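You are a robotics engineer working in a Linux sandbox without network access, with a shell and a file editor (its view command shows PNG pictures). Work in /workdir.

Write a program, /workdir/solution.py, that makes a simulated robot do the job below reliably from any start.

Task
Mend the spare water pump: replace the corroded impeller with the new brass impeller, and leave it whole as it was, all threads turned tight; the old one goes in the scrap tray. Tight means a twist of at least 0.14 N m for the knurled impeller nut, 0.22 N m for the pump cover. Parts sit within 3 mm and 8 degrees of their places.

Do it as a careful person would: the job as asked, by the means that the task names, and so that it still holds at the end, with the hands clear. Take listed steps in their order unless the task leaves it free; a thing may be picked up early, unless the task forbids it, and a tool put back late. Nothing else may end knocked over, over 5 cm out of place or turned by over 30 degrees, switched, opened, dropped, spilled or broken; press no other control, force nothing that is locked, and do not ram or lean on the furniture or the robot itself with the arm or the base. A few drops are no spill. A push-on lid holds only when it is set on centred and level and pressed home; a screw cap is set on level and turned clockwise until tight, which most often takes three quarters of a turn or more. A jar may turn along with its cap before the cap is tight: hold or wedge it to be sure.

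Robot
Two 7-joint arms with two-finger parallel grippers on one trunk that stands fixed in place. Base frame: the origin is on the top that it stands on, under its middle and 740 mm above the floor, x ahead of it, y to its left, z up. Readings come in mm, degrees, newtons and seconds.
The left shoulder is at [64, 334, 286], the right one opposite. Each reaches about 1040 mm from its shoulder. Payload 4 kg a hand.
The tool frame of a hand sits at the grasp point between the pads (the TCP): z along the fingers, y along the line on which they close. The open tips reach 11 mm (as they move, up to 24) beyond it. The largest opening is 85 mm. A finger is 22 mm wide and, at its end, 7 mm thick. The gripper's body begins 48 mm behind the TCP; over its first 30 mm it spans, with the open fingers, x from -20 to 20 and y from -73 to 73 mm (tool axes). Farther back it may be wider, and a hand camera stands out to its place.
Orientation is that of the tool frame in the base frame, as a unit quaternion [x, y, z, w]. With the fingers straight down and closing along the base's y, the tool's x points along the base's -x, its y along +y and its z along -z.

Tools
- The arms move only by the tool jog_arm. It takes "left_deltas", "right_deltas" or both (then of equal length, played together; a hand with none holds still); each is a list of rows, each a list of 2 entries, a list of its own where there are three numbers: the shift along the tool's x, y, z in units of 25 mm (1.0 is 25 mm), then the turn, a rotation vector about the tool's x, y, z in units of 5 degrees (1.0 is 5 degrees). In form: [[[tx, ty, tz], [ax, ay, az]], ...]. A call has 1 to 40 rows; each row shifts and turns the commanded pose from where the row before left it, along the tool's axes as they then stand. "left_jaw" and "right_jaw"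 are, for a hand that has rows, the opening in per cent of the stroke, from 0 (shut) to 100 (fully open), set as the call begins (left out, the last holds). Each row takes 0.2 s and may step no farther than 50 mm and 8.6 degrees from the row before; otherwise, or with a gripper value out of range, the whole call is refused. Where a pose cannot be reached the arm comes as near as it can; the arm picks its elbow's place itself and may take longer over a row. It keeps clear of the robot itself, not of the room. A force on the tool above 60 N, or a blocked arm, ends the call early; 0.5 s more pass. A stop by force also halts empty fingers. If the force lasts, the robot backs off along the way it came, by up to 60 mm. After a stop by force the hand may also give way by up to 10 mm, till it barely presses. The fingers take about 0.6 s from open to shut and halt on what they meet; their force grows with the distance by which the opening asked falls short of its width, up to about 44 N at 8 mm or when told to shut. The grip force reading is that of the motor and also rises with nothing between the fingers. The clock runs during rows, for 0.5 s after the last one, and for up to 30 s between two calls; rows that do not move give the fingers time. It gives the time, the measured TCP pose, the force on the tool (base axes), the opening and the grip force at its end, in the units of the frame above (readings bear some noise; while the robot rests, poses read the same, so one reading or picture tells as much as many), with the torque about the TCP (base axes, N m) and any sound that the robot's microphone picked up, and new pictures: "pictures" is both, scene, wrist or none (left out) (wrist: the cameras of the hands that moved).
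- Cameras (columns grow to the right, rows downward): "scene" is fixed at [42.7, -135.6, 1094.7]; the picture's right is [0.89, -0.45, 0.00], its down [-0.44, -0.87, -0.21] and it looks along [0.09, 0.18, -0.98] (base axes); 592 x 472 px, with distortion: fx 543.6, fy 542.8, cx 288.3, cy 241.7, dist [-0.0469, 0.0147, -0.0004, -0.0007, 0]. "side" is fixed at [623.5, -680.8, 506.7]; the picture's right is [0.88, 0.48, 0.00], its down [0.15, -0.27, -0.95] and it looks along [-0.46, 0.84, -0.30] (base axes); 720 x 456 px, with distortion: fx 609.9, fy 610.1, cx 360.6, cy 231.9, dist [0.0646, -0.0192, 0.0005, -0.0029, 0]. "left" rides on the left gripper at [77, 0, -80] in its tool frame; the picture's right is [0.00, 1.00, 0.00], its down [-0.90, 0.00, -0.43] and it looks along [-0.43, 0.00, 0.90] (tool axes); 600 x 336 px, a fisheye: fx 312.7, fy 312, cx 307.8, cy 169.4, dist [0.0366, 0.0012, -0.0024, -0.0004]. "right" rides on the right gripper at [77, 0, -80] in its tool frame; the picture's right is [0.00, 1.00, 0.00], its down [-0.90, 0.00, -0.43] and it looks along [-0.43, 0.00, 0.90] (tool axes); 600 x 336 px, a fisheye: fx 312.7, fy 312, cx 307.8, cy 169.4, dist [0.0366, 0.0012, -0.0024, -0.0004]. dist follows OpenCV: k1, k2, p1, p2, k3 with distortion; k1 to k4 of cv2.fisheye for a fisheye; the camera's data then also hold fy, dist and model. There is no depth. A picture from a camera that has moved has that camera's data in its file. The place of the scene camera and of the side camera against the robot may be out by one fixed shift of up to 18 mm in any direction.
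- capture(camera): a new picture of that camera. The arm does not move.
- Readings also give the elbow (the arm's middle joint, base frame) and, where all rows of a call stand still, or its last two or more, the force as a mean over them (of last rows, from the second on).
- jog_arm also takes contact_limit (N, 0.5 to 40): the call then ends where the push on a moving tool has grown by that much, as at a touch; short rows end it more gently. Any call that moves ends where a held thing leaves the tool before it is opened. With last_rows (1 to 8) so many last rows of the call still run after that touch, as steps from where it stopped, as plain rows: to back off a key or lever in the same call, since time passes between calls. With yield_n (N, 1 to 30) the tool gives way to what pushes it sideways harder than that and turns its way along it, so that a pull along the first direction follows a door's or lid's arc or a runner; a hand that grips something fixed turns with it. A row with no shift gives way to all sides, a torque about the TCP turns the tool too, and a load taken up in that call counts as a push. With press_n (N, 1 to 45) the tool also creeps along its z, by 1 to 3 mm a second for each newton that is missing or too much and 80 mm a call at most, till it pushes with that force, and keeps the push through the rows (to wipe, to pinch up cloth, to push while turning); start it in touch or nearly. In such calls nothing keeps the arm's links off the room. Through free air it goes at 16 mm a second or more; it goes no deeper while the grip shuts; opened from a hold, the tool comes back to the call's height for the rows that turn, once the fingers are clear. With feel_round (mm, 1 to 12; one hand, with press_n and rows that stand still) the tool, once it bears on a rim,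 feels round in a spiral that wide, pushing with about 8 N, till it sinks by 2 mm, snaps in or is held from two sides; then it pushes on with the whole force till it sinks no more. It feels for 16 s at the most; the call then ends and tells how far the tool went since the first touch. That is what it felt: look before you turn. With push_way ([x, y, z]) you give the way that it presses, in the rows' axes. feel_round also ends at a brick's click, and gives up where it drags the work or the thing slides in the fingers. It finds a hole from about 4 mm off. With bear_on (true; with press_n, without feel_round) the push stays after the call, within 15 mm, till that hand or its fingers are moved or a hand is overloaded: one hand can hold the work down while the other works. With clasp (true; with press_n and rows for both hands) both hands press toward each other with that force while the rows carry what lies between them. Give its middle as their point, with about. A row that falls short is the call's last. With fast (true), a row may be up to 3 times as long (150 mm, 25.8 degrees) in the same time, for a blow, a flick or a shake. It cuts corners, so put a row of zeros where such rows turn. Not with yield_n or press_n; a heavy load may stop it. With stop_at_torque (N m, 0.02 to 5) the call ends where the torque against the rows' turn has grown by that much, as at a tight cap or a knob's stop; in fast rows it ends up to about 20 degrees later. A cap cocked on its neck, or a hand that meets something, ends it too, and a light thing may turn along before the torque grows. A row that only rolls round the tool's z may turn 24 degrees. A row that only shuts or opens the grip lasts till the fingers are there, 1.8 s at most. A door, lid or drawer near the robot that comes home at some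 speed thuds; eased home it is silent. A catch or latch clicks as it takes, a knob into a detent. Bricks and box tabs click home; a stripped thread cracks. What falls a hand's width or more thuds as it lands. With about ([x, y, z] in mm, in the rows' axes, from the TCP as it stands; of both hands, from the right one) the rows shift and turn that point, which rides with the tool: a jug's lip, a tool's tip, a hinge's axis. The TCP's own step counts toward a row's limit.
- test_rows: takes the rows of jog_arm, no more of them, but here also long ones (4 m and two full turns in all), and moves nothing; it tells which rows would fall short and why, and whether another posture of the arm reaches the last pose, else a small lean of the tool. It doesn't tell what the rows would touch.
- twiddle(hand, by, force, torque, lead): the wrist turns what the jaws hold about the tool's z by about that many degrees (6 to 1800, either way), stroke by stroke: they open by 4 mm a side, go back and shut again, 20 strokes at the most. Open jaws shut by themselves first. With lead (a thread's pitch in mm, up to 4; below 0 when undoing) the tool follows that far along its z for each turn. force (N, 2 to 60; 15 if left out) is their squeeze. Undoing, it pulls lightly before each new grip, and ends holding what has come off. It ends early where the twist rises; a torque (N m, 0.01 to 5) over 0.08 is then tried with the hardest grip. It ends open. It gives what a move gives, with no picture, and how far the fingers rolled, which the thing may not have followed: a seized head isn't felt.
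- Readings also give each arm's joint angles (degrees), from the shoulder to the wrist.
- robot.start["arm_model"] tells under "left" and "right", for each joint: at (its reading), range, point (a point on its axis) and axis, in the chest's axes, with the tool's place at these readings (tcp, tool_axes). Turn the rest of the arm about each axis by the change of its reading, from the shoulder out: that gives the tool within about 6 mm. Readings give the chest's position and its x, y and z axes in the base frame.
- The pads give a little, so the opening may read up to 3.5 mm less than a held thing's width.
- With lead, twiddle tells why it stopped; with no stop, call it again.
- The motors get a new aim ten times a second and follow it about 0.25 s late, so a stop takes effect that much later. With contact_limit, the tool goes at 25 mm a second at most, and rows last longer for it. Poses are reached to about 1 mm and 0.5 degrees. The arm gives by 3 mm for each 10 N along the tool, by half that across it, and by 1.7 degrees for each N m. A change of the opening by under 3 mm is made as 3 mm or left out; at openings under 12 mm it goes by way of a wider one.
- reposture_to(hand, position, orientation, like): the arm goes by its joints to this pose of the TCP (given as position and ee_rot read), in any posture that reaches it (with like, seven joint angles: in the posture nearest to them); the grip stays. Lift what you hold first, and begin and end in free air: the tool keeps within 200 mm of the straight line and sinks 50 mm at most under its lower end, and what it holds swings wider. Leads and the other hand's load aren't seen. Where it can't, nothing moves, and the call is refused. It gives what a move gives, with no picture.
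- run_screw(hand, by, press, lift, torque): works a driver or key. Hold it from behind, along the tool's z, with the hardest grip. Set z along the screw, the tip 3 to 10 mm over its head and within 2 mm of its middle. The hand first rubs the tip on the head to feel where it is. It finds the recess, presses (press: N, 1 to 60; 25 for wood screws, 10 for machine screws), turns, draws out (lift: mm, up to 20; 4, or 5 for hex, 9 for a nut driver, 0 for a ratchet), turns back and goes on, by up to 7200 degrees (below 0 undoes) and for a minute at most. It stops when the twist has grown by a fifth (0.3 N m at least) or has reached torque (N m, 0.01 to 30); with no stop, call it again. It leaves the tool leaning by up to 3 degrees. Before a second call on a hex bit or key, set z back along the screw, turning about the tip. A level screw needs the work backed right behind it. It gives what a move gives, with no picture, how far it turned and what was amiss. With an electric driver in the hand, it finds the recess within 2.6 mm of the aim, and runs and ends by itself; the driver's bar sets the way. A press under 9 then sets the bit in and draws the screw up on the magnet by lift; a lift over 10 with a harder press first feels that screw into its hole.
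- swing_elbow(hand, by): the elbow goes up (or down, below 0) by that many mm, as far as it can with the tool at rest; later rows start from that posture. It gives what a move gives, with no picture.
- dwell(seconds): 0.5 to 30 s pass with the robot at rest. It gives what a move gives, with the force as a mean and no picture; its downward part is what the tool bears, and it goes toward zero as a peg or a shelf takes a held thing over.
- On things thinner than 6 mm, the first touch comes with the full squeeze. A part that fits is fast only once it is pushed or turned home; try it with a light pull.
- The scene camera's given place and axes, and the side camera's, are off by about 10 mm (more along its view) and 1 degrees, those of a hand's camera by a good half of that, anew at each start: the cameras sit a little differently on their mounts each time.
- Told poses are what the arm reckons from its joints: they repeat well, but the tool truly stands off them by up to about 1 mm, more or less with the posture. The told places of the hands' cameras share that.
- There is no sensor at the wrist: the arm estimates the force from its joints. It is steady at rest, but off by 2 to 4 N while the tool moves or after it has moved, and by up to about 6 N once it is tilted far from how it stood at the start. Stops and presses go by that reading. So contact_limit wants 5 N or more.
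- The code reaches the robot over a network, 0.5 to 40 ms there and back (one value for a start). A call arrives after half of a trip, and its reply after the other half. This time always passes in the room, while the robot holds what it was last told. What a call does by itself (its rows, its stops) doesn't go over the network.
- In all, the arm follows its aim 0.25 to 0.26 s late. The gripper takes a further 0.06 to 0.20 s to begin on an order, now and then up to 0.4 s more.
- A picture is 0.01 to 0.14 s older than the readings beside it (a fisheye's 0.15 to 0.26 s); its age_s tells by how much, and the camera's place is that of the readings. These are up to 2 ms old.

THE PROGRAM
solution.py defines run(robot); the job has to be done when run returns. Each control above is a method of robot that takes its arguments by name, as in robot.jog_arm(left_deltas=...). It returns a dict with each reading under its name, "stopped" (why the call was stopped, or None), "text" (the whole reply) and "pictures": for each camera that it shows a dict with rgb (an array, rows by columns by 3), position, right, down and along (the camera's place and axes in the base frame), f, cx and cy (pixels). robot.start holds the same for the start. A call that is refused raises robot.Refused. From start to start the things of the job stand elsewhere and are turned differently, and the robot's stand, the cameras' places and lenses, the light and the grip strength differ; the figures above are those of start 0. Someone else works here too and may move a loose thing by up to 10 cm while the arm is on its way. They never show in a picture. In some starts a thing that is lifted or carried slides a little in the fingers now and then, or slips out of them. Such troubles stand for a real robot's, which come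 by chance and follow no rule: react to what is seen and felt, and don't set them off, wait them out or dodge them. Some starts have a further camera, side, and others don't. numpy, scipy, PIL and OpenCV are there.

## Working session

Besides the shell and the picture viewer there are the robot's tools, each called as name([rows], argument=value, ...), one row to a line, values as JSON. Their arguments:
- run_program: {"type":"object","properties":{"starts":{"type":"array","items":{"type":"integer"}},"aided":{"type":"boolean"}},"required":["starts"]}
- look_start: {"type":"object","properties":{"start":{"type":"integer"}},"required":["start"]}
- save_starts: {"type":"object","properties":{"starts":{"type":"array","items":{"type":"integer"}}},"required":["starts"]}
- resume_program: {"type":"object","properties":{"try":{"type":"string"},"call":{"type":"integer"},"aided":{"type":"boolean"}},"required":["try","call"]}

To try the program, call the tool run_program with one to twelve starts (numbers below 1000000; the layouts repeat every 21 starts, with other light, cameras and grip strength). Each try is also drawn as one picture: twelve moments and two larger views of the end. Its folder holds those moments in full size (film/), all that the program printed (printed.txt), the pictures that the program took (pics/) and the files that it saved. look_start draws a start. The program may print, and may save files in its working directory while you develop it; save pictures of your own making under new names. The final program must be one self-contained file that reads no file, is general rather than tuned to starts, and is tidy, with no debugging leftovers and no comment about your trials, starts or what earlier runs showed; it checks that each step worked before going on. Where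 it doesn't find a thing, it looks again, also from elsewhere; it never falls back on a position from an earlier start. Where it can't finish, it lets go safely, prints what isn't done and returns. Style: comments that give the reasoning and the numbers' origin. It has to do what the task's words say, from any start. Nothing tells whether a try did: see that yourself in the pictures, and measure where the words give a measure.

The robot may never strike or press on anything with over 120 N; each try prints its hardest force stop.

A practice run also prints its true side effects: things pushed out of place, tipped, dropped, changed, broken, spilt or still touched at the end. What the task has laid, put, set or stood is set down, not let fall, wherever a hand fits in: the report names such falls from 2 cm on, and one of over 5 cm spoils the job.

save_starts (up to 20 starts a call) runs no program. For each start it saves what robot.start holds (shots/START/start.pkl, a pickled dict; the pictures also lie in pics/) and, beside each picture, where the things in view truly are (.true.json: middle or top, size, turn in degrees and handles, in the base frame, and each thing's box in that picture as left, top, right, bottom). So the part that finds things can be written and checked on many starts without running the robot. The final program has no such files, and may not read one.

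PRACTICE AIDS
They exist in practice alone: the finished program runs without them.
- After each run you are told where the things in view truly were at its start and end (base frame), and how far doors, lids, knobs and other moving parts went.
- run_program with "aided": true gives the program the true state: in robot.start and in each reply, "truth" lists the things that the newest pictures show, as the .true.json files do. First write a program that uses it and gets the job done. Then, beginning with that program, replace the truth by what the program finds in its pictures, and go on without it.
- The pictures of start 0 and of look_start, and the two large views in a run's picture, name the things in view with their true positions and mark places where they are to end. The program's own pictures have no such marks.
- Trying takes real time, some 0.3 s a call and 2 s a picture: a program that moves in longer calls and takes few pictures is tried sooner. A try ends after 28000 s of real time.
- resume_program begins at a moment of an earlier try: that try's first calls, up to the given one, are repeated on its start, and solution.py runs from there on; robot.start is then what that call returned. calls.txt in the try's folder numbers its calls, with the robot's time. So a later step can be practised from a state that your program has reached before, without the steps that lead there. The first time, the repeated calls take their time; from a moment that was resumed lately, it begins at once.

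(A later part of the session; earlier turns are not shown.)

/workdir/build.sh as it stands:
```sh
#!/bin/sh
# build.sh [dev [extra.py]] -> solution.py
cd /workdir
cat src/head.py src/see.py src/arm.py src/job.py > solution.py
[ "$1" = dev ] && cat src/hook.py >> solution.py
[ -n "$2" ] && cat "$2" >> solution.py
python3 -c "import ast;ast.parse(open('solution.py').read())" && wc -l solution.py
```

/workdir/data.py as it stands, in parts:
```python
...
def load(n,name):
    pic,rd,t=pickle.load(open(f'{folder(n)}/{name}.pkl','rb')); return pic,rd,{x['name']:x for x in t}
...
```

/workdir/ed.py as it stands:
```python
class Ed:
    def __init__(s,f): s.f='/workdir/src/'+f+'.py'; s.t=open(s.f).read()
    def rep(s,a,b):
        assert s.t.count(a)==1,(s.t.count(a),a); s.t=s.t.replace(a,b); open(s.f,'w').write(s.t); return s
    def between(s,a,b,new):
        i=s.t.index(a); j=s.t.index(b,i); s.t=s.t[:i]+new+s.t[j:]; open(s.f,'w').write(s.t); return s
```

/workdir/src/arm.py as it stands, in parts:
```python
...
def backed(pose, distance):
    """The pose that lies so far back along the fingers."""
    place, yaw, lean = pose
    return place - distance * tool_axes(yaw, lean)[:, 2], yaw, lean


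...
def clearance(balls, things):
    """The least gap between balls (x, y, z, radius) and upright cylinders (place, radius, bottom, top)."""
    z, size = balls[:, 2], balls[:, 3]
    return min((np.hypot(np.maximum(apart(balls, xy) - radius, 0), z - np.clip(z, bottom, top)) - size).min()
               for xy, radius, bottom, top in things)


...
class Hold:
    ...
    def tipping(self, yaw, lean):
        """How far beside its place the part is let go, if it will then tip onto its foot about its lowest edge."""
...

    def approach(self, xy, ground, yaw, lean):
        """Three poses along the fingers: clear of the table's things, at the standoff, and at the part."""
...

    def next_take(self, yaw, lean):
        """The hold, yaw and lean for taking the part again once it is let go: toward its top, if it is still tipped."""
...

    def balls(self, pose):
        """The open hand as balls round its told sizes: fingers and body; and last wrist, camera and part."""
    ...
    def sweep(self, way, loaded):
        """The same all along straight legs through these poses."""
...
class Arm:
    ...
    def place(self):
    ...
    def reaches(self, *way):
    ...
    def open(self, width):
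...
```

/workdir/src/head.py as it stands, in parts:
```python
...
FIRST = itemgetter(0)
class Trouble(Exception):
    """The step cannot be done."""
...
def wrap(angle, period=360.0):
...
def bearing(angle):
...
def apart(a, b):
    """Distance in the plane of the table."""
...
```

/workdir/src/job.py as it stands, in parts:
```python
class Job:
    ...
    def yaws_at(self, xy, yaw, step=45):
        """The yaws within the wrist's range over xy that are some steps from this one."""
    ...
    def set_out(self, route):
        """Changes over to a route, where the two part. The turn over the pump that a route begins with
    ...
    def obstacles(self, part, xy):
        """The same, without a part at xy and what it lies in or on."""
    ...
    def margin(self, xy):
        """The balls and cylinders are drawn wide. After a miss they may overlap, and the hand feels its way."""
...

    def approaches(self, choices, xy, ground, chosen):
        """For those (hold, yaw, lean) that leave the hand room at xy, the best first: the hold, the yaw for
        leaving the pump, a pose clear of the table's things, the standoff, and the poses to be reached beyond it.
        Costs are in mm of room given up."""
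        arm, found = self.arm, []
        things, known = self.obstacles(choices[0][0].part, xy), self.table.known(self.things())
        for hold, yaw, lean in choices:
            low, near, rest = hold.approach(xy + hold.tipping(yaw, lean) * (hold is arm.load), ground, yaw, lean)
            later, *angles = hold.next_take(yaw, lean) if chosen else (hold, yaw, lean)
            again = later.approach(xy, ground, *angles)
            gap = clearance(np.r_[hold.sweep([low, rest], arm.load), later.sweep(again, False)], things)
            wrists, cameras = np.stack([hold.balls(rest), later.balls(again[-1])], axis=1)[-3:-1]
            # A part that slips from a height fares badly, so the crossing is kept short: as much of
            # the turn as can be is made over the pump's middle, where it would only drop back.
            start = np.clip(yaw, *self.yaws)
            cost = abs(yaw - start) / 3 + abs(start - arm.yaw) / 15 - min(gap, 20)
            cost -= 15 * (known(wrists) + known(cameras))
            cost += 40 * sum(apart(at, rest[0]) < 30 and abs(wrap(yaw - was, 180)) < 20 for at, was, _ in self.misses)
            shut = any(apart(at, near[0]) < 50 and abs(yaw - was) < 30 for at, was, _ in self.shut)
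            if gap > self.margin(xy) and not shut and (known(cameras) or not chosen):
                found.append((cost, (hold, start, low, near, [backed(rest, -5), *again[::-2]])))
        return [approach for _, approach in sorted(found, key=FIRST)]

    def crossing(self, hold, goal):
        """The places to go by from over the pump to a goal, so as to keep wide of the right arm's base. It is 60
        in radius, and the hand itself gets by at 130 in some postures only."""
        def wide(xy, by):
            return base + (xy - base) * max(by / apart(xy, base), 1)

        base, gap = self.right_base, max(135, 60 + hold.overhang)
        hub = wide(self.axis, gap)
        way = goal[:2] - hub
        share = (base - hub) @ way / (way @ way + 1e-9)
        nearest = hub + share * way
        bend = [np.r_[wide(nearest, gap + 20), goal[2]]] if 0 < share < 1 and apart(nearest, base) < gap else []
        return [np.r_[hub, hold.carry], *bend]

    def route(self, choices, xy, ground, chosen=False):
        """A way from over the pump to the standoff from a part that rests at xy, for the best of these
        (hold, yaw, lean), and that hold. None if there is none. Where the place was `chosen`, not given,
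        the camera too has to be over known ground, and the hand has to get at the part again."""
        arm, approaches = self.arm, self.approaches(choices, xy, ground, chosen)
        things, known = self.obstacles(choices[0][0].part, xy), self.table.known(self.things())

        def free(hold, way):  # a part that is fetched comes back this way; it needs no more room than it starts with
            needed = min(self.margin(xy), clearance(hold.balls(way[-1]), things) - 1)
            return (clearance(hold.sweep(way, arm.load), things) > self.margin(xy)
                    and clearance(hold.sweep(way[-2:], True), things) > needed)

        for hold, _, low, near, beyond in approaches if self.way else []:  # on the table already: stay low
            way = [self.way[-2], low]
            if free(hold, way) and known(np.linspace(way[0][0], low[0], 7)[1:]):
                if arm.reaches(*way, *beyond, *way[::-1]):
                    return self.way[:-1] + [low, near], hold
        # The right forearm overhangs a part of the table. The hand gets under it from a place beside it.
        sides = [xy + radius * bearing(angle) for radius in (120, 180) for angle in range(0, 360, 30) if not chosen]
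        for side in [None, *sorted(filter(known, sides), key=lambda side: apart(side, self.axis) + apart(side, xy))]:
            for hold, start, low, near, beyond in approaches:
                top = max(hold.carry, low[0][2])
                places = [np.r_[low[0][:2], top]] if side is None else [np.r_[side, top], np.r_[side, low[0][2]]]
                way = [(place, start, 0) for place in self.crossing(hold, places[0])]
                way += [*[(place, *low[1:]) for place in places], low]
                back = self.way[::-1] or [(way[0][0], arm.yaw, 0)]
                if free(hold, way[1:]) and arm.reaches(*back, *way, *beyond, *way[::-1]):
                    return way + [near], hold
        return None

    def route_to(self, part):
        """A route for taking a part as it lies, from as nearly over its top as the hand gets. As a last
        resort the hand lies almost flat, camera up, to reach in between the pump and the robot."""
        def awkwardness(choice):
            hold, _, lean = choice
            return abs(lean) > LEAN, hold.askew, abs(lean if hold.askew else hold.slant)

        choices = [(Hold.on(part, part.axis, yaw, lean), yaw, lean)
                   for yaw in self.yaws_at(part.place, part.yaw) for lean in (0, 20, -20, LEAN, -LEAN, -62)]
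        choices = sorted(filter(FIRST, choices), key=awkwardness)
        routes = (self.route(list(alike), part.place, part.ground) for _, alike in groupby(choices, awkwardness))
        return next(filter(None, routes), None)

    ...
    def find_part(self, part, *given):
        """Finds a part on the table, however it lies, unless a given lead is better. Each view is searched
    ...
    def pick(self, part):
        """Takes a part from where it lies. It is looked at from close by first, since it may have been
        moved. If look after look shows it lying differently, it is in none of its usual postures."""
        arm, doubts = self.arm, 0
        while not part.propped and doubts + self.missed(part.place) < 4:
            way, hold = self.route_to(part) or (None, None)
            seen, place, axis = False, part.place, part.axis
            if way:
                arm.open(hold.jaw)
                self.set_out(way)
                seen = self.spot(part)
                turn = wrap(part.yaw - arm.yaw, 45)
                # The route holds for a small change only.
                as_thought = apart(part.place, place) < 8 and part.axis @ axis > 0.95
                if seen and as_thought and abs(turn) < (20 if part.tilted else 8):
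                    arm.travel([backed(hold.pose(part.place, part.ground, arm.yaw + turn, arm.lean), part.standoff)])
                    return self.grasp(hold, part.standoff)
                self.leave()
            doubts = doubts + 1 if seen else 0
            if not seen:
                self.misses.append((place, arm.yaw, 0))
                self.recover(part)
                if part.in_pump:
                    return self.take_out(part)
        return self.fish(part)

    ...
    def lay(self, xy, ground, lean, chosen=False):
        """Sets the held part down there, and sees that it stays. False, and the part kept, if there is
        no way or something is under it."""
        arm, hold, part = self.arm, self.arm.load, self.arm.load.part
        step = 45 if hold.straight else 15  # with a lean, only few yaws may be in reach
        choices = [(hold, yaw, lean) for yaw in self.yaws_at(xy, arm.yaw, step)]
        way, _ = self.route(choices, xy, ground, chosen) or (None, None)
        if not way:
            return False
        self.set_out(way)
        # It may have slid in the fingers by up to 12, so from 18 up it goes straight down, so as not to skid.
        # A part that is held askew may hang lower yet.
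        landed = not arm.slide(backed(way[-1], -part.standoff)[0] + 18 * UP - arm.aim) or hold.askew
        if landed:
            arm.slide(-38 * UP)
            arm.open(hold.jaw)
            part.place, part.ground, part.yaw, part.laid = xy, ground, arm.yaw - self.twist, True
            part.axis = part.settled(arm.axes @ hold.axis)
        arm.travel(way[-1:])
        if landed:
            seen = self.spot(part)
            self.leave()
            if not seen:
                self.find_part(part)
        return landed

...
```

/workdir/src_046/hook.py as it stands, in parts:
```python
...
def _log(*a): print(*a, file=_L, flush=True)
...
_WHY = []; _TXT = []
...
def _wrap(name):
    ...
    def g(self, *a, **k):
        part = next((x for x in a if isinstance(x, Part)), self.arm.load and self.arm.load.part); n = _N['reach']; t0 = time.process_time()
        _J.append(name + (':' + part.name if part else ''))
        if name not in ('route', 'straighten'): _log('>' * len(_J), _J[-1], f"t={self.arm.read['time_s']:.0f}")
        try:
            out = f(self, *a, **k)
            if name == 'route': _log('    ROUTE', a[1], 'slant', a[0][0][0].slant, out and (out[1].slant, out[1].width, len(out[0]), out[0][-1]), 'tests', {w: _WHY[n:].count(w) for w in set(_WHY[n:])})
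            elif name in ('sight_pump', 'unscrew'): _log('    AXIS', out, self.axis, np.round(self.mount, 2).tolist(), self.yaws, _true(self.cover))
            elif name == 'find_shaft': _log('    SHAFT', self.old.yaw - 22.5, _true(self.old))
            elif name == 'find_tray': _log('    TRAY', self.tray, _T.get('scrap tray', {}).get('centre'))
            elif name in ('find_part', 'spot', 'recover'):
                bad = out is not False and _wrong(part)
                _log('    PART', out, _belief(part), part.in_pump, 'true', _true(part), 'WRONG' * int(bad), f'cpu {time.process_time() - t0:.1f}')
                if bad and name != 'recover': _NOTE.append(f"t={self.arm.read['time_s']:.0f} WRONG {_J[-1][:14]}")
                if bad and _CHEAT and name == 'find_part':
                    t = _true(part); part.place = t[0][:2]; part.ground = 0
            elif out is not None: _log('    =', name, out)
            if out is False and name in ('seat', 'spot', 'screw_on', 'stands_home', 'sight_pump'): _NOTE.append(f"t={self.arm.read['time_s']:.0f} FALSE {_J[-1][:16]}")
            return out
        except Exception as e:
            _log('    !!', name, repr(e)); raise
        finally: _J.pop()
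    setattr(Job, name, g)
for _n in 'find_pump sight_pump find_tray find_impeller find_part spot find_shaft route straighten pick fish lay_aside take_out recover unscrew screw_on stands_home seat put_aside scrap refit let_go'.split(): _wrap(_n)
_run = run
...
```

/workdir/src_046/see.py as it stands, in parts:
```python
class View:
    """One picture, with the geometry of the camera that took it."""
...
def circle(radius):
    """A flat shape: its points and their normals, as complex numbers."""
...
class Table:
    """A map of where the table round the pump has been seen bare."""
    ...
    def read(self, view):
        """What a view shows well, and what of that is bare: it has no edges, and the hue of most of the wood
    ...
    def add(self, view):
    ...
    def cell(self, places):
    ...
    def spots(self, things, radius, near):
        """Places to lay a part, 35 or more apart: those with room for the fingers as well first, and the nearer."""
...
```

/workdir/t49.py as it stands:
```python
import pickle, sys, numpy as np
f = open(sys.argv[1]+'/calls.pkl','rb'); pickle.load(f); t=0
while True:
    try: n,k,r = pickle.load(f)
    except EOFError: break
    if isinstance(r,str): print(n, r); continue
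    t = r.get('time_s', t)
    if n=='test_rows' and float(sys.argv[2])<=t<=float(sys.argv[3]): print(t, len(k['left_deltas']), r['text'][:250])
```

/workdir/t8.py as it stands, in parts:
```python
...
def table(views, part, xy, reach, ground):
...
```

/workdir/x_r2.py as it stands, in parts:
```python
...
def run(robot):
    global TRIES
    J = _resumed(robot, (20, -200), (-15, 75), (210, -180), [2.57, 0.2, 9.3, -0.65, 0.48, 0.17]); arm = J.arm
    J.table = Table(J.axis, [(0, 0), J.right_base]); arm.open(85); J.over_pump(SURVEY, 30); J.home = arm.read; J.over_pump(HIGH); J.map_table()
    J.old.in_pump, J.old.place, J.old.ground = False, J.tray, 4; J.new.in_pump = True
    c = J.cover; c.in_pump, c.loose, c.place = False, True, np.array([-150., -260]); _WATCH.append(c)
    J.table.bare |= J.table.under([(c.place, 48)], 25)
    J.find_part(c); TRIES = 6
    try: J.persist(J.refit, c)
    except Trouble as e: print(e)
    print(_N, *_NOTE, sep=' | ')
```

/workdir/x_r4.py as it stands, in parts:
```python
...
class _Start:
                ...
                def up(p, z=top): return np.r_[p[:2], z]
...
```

```bash
cd /workdir && cat > e5.py <<'E'
from ed import Ed
j = Ed('job')
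j.between('''    def approaches(self''', '''    def crossing(self''', '''    def approaches(self, choices, xy, ground, chosen):
        """For those (hold, yaw, lean) that leave the hand room at xy, the best first: the hold, the yaw for
        leaving the pump, and the poses of its approach. Costs are in mm of room given up."""
        arm, found = self.arm, []
        things, known = self.obstacles(choices[0][0].part, xy), self.table.known(self.things())
        for hold, yaw, lean in choices:
            low, near, rest = hold.approach(xy + hold.tipping(yaw, lean) * (hold is arm.load), ground, yaw, lean)
            gap = clearance(hold.sweep([low, rest], hold is arm.load), things)
            wrist, camera = hold.balls(rest)[-3:-1]
            # A part that slips from a height fares badly, so the crossing is kept short: as much of
            # the turn as can be is made over the pump's middle, where it would only drop back.
            start = np.clip(yaw, *self.yaws)
            cost = abs(yaw - start) / 3 + abs(start - arm.yaw) / 15 - min(gap, 20)
            cost -= 15 * (known(wrist) + known(camera))
            cost += 40 * sum(apart(at, rest[0]) < 30 and abs(wrap(yaw - was, 180)) < 20 for at, was, _ in self.misses)
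            shut = any(apart(at, near[0]) < 50 and abs(yaw - was) < 30 for at, was, _ in self.shut)
            if gap > self.margin(xy) and not shut and (known(camera) or not chosen):
                found.append((cost, (hold, start, low, near, backed(rest, -5))))
        return [approach for _, approach in sorted(found, key=FIRST)]

''')
j.between('''    def route(self''', '''    def route_to(self''', '''    def routes(self, choices, xy, ground, chosen=False):
        """Ways from over the pump to the standoff from a part that rests at xy, each with its hold, for these
        (hold, yaw, lean), the best first. Where the place was `chosen`, not given, the way has to be a
        direct one, and the camera too has to be over known ground."""
        arm, approaches = self.arm, self.approaches(choices, xy, ground, chosen)
        things, known = self.obstacles(choices[0][0].part, xy), self.table.known(self.things())

        def free(hold, way):  # a part that is fetched comes back this way; it needs no more room than it starts with
            needed = min(self.margin(xy), clearance(hold.balls(way[-1]), things) - 1)
            return (clearance(hold.sweep(way, hold is arm.load), things) > self.margin(xy)
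                    and clearance(hold.sweep(way[-2:], True), things) > needed)

        for hold, _, low, near, beyond in approaches:
            if self.way and hold is arm.load:  # on the table already: stay low
                way = [self.way[-2], low]
                if free(hold, way) and known(np.linspace(way[0][0], low[0], 7)[1:]):
                    if arm.reaches(*way, beyond, *way[::-1]):
                        yield self.way[:-1] + [low, near], hold
        # The right forearm overhangs a part of the table. The hand gets under it from a place beside it.
        sides = [xy + radius * bearing(angle) for radius in (120, 180) for angle in range(0, 360, 30) if not chosen]
        for side in [None, *sorted(filter(known, sides), key=lambda side: apart(side, self.axis) + apart(side, xy))]:
            for hold, start, low, near, beyond in approaches:
                top = max(hold.carry, low[0][2])
                places = [np.r_[low[0][:2], top]] if side is None else [np.r_[side, top], np.r_[side, low[0][2]]]
                way = [(place, start, 0) for place in self.crossing(hold, places[0])]
                way += [*[(place, *low[1:]) for place in places], low]
                back = self.way[::-1] or [(way[0][0], arm.yaw, 0)]
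                if free(hold, way[1:]) and arm.reaches(*back, *way, beyond, *way[::-1]):
                    yield way + [near], hold

    def route(self, *arguments):
        return next(self.routes(*arguments), None)

''')
j.between('''        step = 45 if hold.straight''', '''        self.set_out(way)
        # It may have slid''', '''        step = 45 if hold.straight else 15  # with a lean, only few yaws may be in reach
        for way, _ in self.routes([(hold, yaw, lean) for yaw in self.yaws_at(xy, arm.yaw, step)], xy, ground, chosen):
            if not chosen or self.route([hold.next_take(*way[-1][1:])], xy, ground, chosen):
                break
        else:
            return False
''')
j.rep('''        """Sets the held part down there, and sees that it stays. False, and the part kept, if there is
        no way or something is under it."""''', '''        """Sets the held part down there, and sees that it stays. False, and the part kept, if there is
        no way, if something is under it, or if the hand could not get at it again in a `chosen` place."""''')
E
python3 e5.py && python3 - <<'E'
import re
t=open('/workdir/src/hook.py').read()
t=t.replace("""            elif name in ('sight_pump', 'unscrew')""","""            elif name == 'lay': _log('    LAY', a, out, 'tests', {w: _WHY[n:].count(w) for w in set(_WHY[n:])})
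            elif name in ('sight_pump', 'unscrew')""")
t=t.replace("if name not in ('route', 'straighten')","if name not in ('route', 'straighten', 'lay')").replace("fish lay_aside","fish lay lay_aside")
open('/workdir/src/hook.py','w').write(t)
E
./build.sh dev x_r2.py
```

```text
1765 solution.py
```

resume_program(try="046_start1003", call=1923, aided=true)

```text
start 1003: the program ran to its end; ended at 1281 s after 616 calls; force stops 0; side effects: wp cover is still touched; picture: runs/055_start1003/film.png
truly, at the start (base frame, mm): new brass impeller middle [174.0, -321.0, 12.0], turned -37.0 degrees; pump cover middle [20.0, -200.0, 169.0], turned 0.0 degrees; scrap tray top [210.0, -180.0, 4.0], turned -90.0 degrees; leaflet middle [309.0, 13.0, 133.0], turned -7.0 degrees; yoke middle [386.0, -195.0, 19.0], turned 0.0 degrees; small enamel cup middle [490.0, -230.0, 17.0], turned 0.0 degrees; feed auger middle [465.0, -324.0, 24.0], turned 0.0 degrees; grinding ring middle [608.0, -327.0, 37.0], turned 0.0 degrees; scrap tray middle [210.0, -180.0, 11.0], turned 0.0 degrees
truly, at the end (base frame, mm): new brass impeller middle [20.0, -200.0, 140.0], turned 1.0 degrees; diffuser ring middle [19.0, -201.0, 155.0], turned 1.0 degrees; knurled impeller nut middle [20.0, -200.0, 159.0], turned 97.0 degrees; pump cover middle [-159.0, -259.0, 29.0], turned 10.0 degrees; corroded impeller middle [211.0, -181.0, 16.0], turned 1.0 degrees; scrap tray top [210.0, -180.0, 4.0], turned -90.0 degrees; scrap tray middle [210.0, -180.0, 11.0], turned 0.0 degrees
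there is no room to lay the pump cover
{'reach': 581, 'look': 7}
```

```bash
cd /workdir; grep -v "^    t=\|TRUE\|LOOK" runs/055_start1003/log.txt | cut -c1-200 | awk '/ROUTE/ && /None/ {next} /LAY/ && /False/ && !/ 300\.| 2[0-9]0\./ {next} {print}' | head -100
```

```text
> find_part:pump cover t=1225
    PART None [-159.4 -260.6] g0 tilt 180 yaw 0 False true (array([-159., -260.,   29.]), 7.0, 180)  cpu 2.0
> refit:pump cover t=1237
>> pick:pump cover t=1237
    ROUTE [-159.4 -260.6] slant 142 (142, 4, 4, (array([-152.6, -189.4,  124.5]), np.float64(45.0), 38)) tests {'ok': 1}
>>> spot:pump cover t=1241
    FIT 0.86 (array([-159.4, -260.6]), array([ 0.,  0., -1.]), 0)
    PART True [-159.4 -260.6] g0 tilt 180 yaw 0 False true (array([-159., -260.,   29.]), 7.0, 180)  cpu 0.1
>> lay_aside:pump cover t=1248
    !! lay_aside Trouble('there is no room to lay the pump cover')
    !! refit Trouble('there is no room to lay the pump cover')
```

```bash
cd /workdir && grep "LAY" runs/055_start1003/log.txt | cut -c1-200; grep -B12 "LAY (array(\[ 300" runs/055_start1003/log.txt | cut -c1-160 | grep -v TRUE | tail -30; python3 t49.py runs/055_start1003 1248 1300 | wc -l
```

```text
    LAY (array([-150., -180.]), 0, -16) False tests {'joint': 1, 'body': 14, 'ok': 5}
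    LAY (array([-150., -140.]), 0, -16) False tests {'body': 16, 'ok': 9}
    LAY (array([-150., -220.]), 0, -16) False tests {'body': 4, 'ok': 9}
    LAY (array([-150., -260.]), 0, -16) False tests {'joint': 1, 'body': 3, 'arm': 2, 'ok': 6}
    LAY (array([-170., -100.]), 0, -16) False tests {'body': 10, 'ok': 6}
    LAY (array([-130., -290.]), 0, -16) False tests {'joint': 4, 'body': 3, 'arm': 4}
    LAY (array([-120., -160.]), 0, -16) False tests {'body': 7, 'ok': 16}
    LAY (array([-120., -330.]), 0, -16) False tests {'arm': 2, 'body': 3, 'ok': 1, 'other': 2, 'joint': 6}
    LAY (array([-130., -110.]), 0, -16) False tests {'body': 10, 'ok': 8}
    LAY (array([-160.,  120.]), 0, -16) False tests {'body': 20}
    LAY (array([-180.,   90.]), 0, -16) False tests {'body': 14}
    LAY (array([ 180., -310.]), 0, -16) False tests {'joint': 3, 'arm': 9, 'ok': 6}
    LAY (array([-150., -180.]), 0, -8) False tests {'body': 2, 'arm': 2, 'ok': 24}
    LAY (array([-150., -140.]), 0, -8) False tests {'body': 7, 'arm': 1, 'ok': 20}
    LAY (array([-150., -220.]), 0, -8) False tests {'body': 3, 'ok': 13}
    LAY (array([-150., -260.]), 0, -8) False tests {'body': 3, 'ok': 8}
    LAY (array([-170., -100.]), 0, -8) False tests {'body': 7, 'ok': 6}
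    LAY (array([-130., -290.]), 0, -8) False tests {'joint': 2, 'body': 3, 'arm': 3, 'ok': 4}
    LAY (array([-120., -160.]), 0, -8) False tests {'body': 3, 'ok': 19}
    LAY (array([-120., -330.]), 0, -8) False tests {'joint': 6, 'body': 2, 'ok': 1, 'other': 2}
    LAY (array([-130., -110.]), 0, -8) False tests {'joint': 1, 'body': 8, 'ok': 9}
    LAY (array([-160.,  120.]), 0, -8) False tests {'body': 8}
    LAY (array([-180.,   90.]), 0, -8) False tests {'body': 11}
    LAY (array([ 180., -310.]), 0, -8) False tests {'joint': 2, 'arm': 9, 'ok': 3}
    LAY (array([-150., -180.]), 0, 0) False tests {'body': 2, 'ok': 17}
    LAY (array([-150., -140.]), 0, 0) False tests {'body': 1, 'arm': 2, 'ok': 21}
    LAY (array([-150., -220.]), 0, 0) False tests {'body': 4, 'ok': 13}
    LAY (array([-150., -260.]), 0, 0) False tests {'ok': 8}
    LAY (array([-170., -100.]), 0, 0) False tests {'joint': 2, 'body': 5, 'ok': 7}
    LAY (array([-130., -290.]), 0, 0) False tests {'ok': 10}
    LAY (array([-120., -160.]), 0, 0) False tests {'body': 3, 'ok': 19}
    LAY (array([-120., -330.]), 0, 0) False tests {'joint': 1, 'body': 1, 'ok': 3}
    LAY (array([-130., -110.]), 0, 0) False tests {'joint': 1, 'body': 4, 'ok': 10}
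    LAY (array([-160.,  120.]), 0, 0) False tests {'body': 4}
    LAY (array([-180.,   90.]), 0, 0) False tests {'body': 11}
    LAY (array([ 180., -310.]), 0, 0) False tests {'joint': 2, 'arm': 8, 'ok': 3}
558
```

```bash
cd /workdir && ls -d runs/03[89]* runs/044* runs/045* runs/047* | tr '\n' ' '; cat > t50.py <<'E'
import sys, glob, pickle, re
exec(''.join(open(f'src/{n}.py').read() for n in ('head','see','arm','job')))
ims=[]
for run in sys.argv[1:]:
    looks = sorted(glob.glob(f'runs/{run}/look*.pkl')); T=None
    last = pickle.load(open(looks[-1],'rb'))
    if len(last)<6 or last[5]['axis'] is None: continue
    axis, tray = last[5]['axis'], last[5]['tray']
    T = Table(axis, [(0,0),(60,-330)])
    for f in looks[2:]:
        pic, mount, pose, truth, J, st = pickle.load(open(f,'rb'))
        T.add(View(pic, last[1], last[5]['shift']))
    things=[(axis,76,0,150),(tray,60,0,22)]
    sp = [tuple(int(v) for v in p) for p in islice(T.spots(things,47.5,axis),25)]
    print(run, axis.round(), len(looks), [p for p in sp if p[0]>100])
    im = np.dstack([T.bare*200]*3).astype(np.uint8)
    for p in sp: cv2.circle(im, tuple(int(v) for v in T.cell(p)[::-1]), 3, (0,0,255), -1)
    ims.append(im)
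while len(ims)%4: ims.append(ims[0]*0)
cv2.imwrite('v/m.png', np.vstack([np.hstack(ims[i:i+4]) for i in range(0,len(ims),4)]))
E
export OMP_NUM_THREADS=1 OPENBLAS_NUM_THREADS=1; python3 t50.py 047_start1003 038_start205 038_start207 038_start209 044_start254 044_start255 044_start256 044_start258 044_start261 039_start212 039_start213 047_start1001
```

```text
runs/038_start200 runs/038_start201 runs/038_start202 runs/038_start203 runs/038_start204 runs/038_start205 runs/038_start206 runs/038_start207 runs/038_start208 runs/038_start209 runs/038_start210 runs/038_start211 runs/039_start212 runs/039_start213 runs/039_start214 runs/039_start215 runs/039_start216 runs/039_start217 runs/039_start218 runs/039_start219 runs/039_start220 runs/039_start221 runs/039_start222 runs/039_start223 runs/044_start252 runs/044_start253 runs/044_start254 runs/044_start255 runs/044_start256 runs/044_start257 runs/044_start258 runs/044_start259 runs/044_start260 runs/044_start261 runs/044_start262 runs/044_start263 runs/045_start201 runs/045_start205 runs/045_start206 runs/045_start247 runs/045_start252 runs/045_start258 runs/045_start268 runs/045_start270 runs/045_start272 runs/045_start275 runs/045_start276 runs/045_start277 runs/047_start1001 runs/047_start1003 runs/047_start1007 047_start1003 [  19. -200.] 35 [(269, -309), (229, -319), (189, -319), (299, -289), (299, -329)]
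038_start205 [  20. -200.] 33 [(279, -320), (239, -320), (199, -320), (299, -290), (169, -300), (169, -340)]
038_start207 [  20. -200.] 34 [(259, -310), (219, -320), (289, -330), (299, -290), (119, -70), (179, -310)]
038_start209 [  21. -200.] 35 [(260, -310), (220, -320), (290, -330), (300, -290), (110, -70), (180, -310)]
044_start254 [  20. -200.] 44 [(199, -30), (239, -40), (159, -40), (259, -320), (289, -50), (329, -70), (219, -320), (139, -10), (289, -300), (129, -60), (179, 0)]
044_start255 [  20. -200.] 44 [(279, -309), (239, -319), (199, -319), (109, -69), (169, -299)]
044_start256 [  20. -200.] 40 [(279, -309), (239, -319), (199, -319), (299, -279), (299, -339), (339, -89), (169, -299), (169, -339)]
044_start261 [  20. -200.] 52 [(259, -320), (219, -320), (289, -300), (119, -70), (179, -310)]
039_start212 [  20. -200.] 35 [(189, -29), (259, -309), (149, -39), (219, -319), (289, -329), (129, -9), (209, -59), (229, -19), (119, -59), (289, -289), (169, 0), (349, -69)]
039_start213 [  20. -200.] 56 [(270, -310), (230, -320), (330, -90), (190, -320), (300, -290), (120, -80), (300, -330), (170, -290)]
047_start1001 [ 150. -130.] 42 [(269, -270), (269, 0), (249, -300), (269, 39), (269, 79), (259, 119), (279, -190), (279, -40), (279, -230), (209, -290), (279, -80), (289, -150)]
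```

View /workdir/v/m.png

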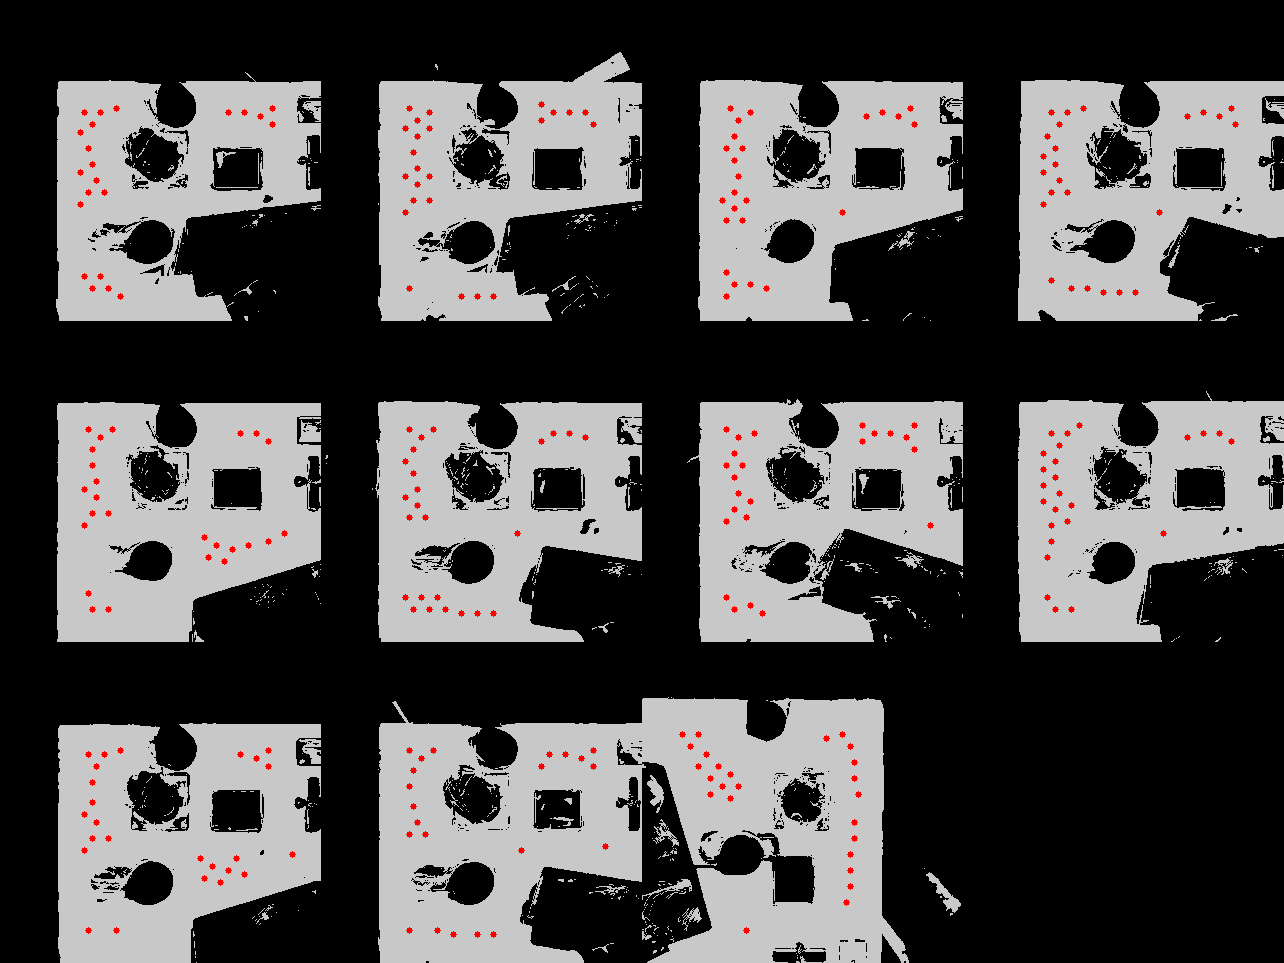

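```bash
cd /workdir && cat > e6.py <<'E'
from ed import Ed
j = Ed('job')
j.rep('''    def lay(self, xy, ground, lean, chosen=False):''', '''    def lay(self, xy, ground, lean, chosen=False, again=False):''')
j.rep('''or if the hand could not get at it again in a `chosen` place."""''', '''or if the hand has to get at it `again` and could not."""''')
j.rep('''            if not chosen or self.route([hold.next_take''', '''            if not again or self.route([hold.next_take''')
j.between('''        """Lays the held part on bare table."""''', '''        raise Trouble(f"there is no room''', '''        """Lays the held part on bare table. Failing a place where it can be taken up well, any will do for now."""
        hold, part = self.arm.load, self.arm.load.part
        for lean, again in [*product(hold.leans, [True]), (0, False)]:
            for xy in islice(self.table.spots(self.things(but=part), part.radius, self.arm.place), 25):
                if self.lay(xy, 0, lean, chosen=True, again=again):
                    return
''')
E
python3 e6.py; cat > t51.py <<'E'
import sys, glob, pickle, base64, zlib
exec(''.join(open(f'src/{n}.py').read() for n in ('head','see','arm','job')))
looks = sorted(glob.glob('runs/047_start1003/look*.pkl')); last = pickle.load(open(looks[-1],'rb'))
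T = Table(np.array([20.,-200]), [(0,0),(60,-330)])
for f in looks[2:]: T.add(View(pickle.load(open(f,'rb'))[0], last[1], last[5]['shift']))
s = base64.b64encode(zlib.compress(np.packbits(T.bare).tobytes())).decode()
t = open('x_r2.py').read().replace("    J.find_part(c);", f"    import base64, zlib; J.table.bare |= np.unpackbits(np.frombuffer(zlib.decompress(base64.b64decode('{s}')), np.uint8))[:321*321].reshape(321,321).astype(bool)\n    J.find_part(c);")
open('x_r5.py','w').write(t)
E
python3 t51.py; ./build.sh dev x_r5.py
```

```text
1766 solution.py
```

resume_program(try="046_start1003", call=1923, aided=true)

```text
start 1003: the program ran to its end; ended at 1550 s after 1358 calls; force stops 0; side effects: none; picture: runs/056_start1003/film.png
truly, at the start (base frame, mm): new brass impeller middle [174.0, -321.0, 12.0], turned -37.0 degrees; pump cover middle [20.0, -200.0, 169.0], turned 0.0 degrees; scrap tray top [210.0, -180.0, 4.0], turned -90.0 degrees; leaflet middle [309.0, 13.0, 133.0], turned -7.0 degrees; yoke middle [386.0, -195.0, 19.0], turned 0.0 degrees; small enamel cup middle [490.0, -230.0, 17.0], turned 0.0 degrees; feed auger middle [465.0, -324.0, 24.0], turned 0.0 degrees; grinding ring middle [608.0, -327.0, 37.0], turned 0.0 degrees; scrap tray middle [210.0, -180.0, 11.0], turned 0.0 degrees
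truly, at the end (base frame, mm): diffuser ring middle [20.0, -201.0, 155.0], turned 0.0 degrees; knurled impeller nut middle [20.0, -200.0, 159.0], turned 97.0 degrees; pump cover middle [20.0, -200.0, 169.0], turned 58.0 degrees; corroded impeller middle [211.0, -181.0, 16.0], turned 1.0 degrees; scrap tray top [210.0, -180.0, 4.0], turned -90.0 degrees; scrap tray middle [210.0, -180.0, 11.0], turned 0.0 degrees; leaflet middle [274.0, -5.0, 133.0], turned -7.0 degrees; yoke middle [386.0, -195.0, 19.0], turned 0.0 degrees
Looking again: the pump cover slipped from the fingers.
The pump cover is tight: 0.65 N m.
{'reach': 1163, 'look': 19}
```

```bash
cd /workdir; grep -v "^    t=\|TRUE\|LOOK" runs/056_start1003/log.txt | cut -c1-200 | awk '/ROUTE/ && /None/ {next} /LAY/ && /False/ && !/ 300\.| 2[0-9]0\./ {next} {print}' | head -100
```

```text
> find_part:pump cover t=1225
    PART None [-159.4 -260.6] g0 tilt 180 yaw 0 False true (array([-159., -260.,   29.]), 7.0, 180)  cpu 2.1
> refit:pump cover t=1237
>> pick:pump cover t=1237
    ROUTE [-159.4 -260.6] slant 142 (142, 4, 4, (array([-152.6, -189.4,  124.5]), np.float64(45.0), 38)) tests {'ok': 1}
>>> spot:pump cover t=1241
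    FIT 0.87 (array([-159.4, -260.6]), array([ 0.,  0., -1.]), 0)
    PART True [-159.4 -260.6] g0 tilt 180 yaw 0 False true (array([-159., -260.,   29.]), 7.0, 180)  cpu 0.1
>> lay_aside:pump cover t=1248
    LAY (array([ 280., -310.]), 0, -16) False tests {'arm': 1, 'ok': 6, 'joint': 13}
    LAY (array([ 240., -320.]), 0, -16) False tests {'arm': 4, 'ok': 8, 'joint': 10}
    LAY (array([ 200., -320.]), 0, -16) False tests {'other': 2, 'arm': 7, 'ok': 7, 'joint': 6}
    LAY (array([ 300., -280.]), 0, -16) False tests {'ok': 4, 'joint': 12}
    LAY (array([ 280., -310.]), 0, -8) False tests {'ok': 7, 'joint': 11}
    LAY (array([ 240., -320.]), 0, -8) False tests {'other': 2, 'arm': 2, 'ok': 8, 'joint': 8}
    LAY (array([ 200., -320.]), 0, -8) False tests {'arm': 8, 'ok': 6, 'joint': 6}
    LAY (array([ 300., -280.]), 0, -8) False tests {'ok': 5, 'joint': 11}
    ROUTE [ 280. -310.] slant 88 (88, 54.7, 5, (array([ 296.4, -250.6,   94.7]), np.float64(75.0), np.float64(38.0))) tests {'ok': 1}
>>>> spot:pump cover t=1323
    FIT 0.65 (array([ 277.8, -301.4]), array([ 0.3,  0.8, -0.6]), 0)
    FIT 0.72 (array([ 275.7, -301.4]), array([ 0.3,  0.7, -0.6]), 0)
    PART True [ 275.7 -301.4] g0 tilt 126 yaw 66 False true (array([ 278., -302.,   32.]), 44.0, 125)  cpu 0.1
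    LAY (array([ 280., -310.]), 0, 0) True tests {'ok': 6}
    = refit False
> refit:pump cover t=1327
>> pick:pump cover t=1327
    ROUTE [ 275.7 -301.4] slant -88 (88, 54.7, 5, (array([ 300.8, -245.1,   94.7]), np.float64(65.99999999999999), 38)) tests {'ok': 1}
>>> spot:pump cover t=1333
    FIT 0.55 (array([ 275.7, -303.5]), array([ 0.3,  0.8, -0.6]), 0)
    FIT 0.60 (array([ 277.8, -305.7]), array([ 0.4,  0.7, -0.6]), 0)
    PART True [ 277.8 -305.7] g0 tilt 126 yaw 63 False true (array([ 278., -302.,   32.]), 44.0, 125)  cpu 0.1
>> lay_aside:pump cover t=1340
    ROUTE [ 280. -310.] slant 0 (0, 54.7, 5, (array([ 280. , -310. ,  121.5]), np.float64(-132.0), np.float64(0.0))) tests {'ok': 1}
>>>> spot:pump cover t=1358
    FIT 0.80 (array([ 269.2, -331.6]), array([0., 0., 1.]), 0)
    PART True [ 270.3 -330.9] g0 tilt 0 yaw -132 False true (array([ 271., -329.,   29.]), 66.0, 0)  cpu 0.1
    LAY (array([ 280., -310.]), 0, -38) True tests {'arm': 3, 'other': 2, 'ok': 9, 'joint': 4}
    = refit False
> refit:pump cover t=1367
>> pick:pump cover t=1367
    ROUTE [ 270.3 -330.9] slant 0 (0, 54.7, 5, (array([ 270.3, -330.9,  121.5]), np.float64(-42.0), 0)) tests {'ok': 1, 'joint': 3}
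>>> spot:pump cover t=1373
    FIT 0.81 (array([ 270.3, -330.9]), array([0., 0., 1.]), 0)
    PART True [ 270.9 -330.1] g0 tilt 0 yaw -132 False true (array([ 271., -329.,   29.]), 66.0, 0)  cpu 0.1
>> seat:pump cover t=1380
    !! seat Slip('the pump cover slipped from the fingers')
    !! refit Slip('the pump cover slipped from the fingers')
> recover:pump cover t=1396
>> find_part:pump cover t=1404
    PART None [ 253.4 -358. ] g0 tilt 0 yaw -132 False true (array([ 253., -358.,   29.]), 59.0, 0)  cpu 6.6
    PART None [ 253.4 -358. ] g0 tilt 0 yaw -132 False true (array([ 253., -358.,   29.]), 59.0, 0)  cpu 12.2
> refit:pump cover t=1438
>> pick:pump cover t=1438
    ROUTE [ 253.4 -358. ] slant 0 (0, 54.7, 6, (array([ 253.4, -358. ,  121.5]), np.float64(48.0), 0)) tests {'arm': 16, 'ok': 1, 'joint': 2}
>>> spot:pump cover t=1444
    FIT 0.86 (array([ 253.4, -360.2]), array([0., 0., 1.]), 0)
    PART True [ 253.1 -359.3] g0 tilt 0 yaw -132 False true (array([ 253., -358.,   29.]), 59.0, 0)  cpu 0.1
>> seat:pump cover t=1452
    = seat True
>> screw_on:pump cover t=1463
    = screw_on True
>> stands_home:pump cover t=1541
    = stands_home True
    = refit True
```

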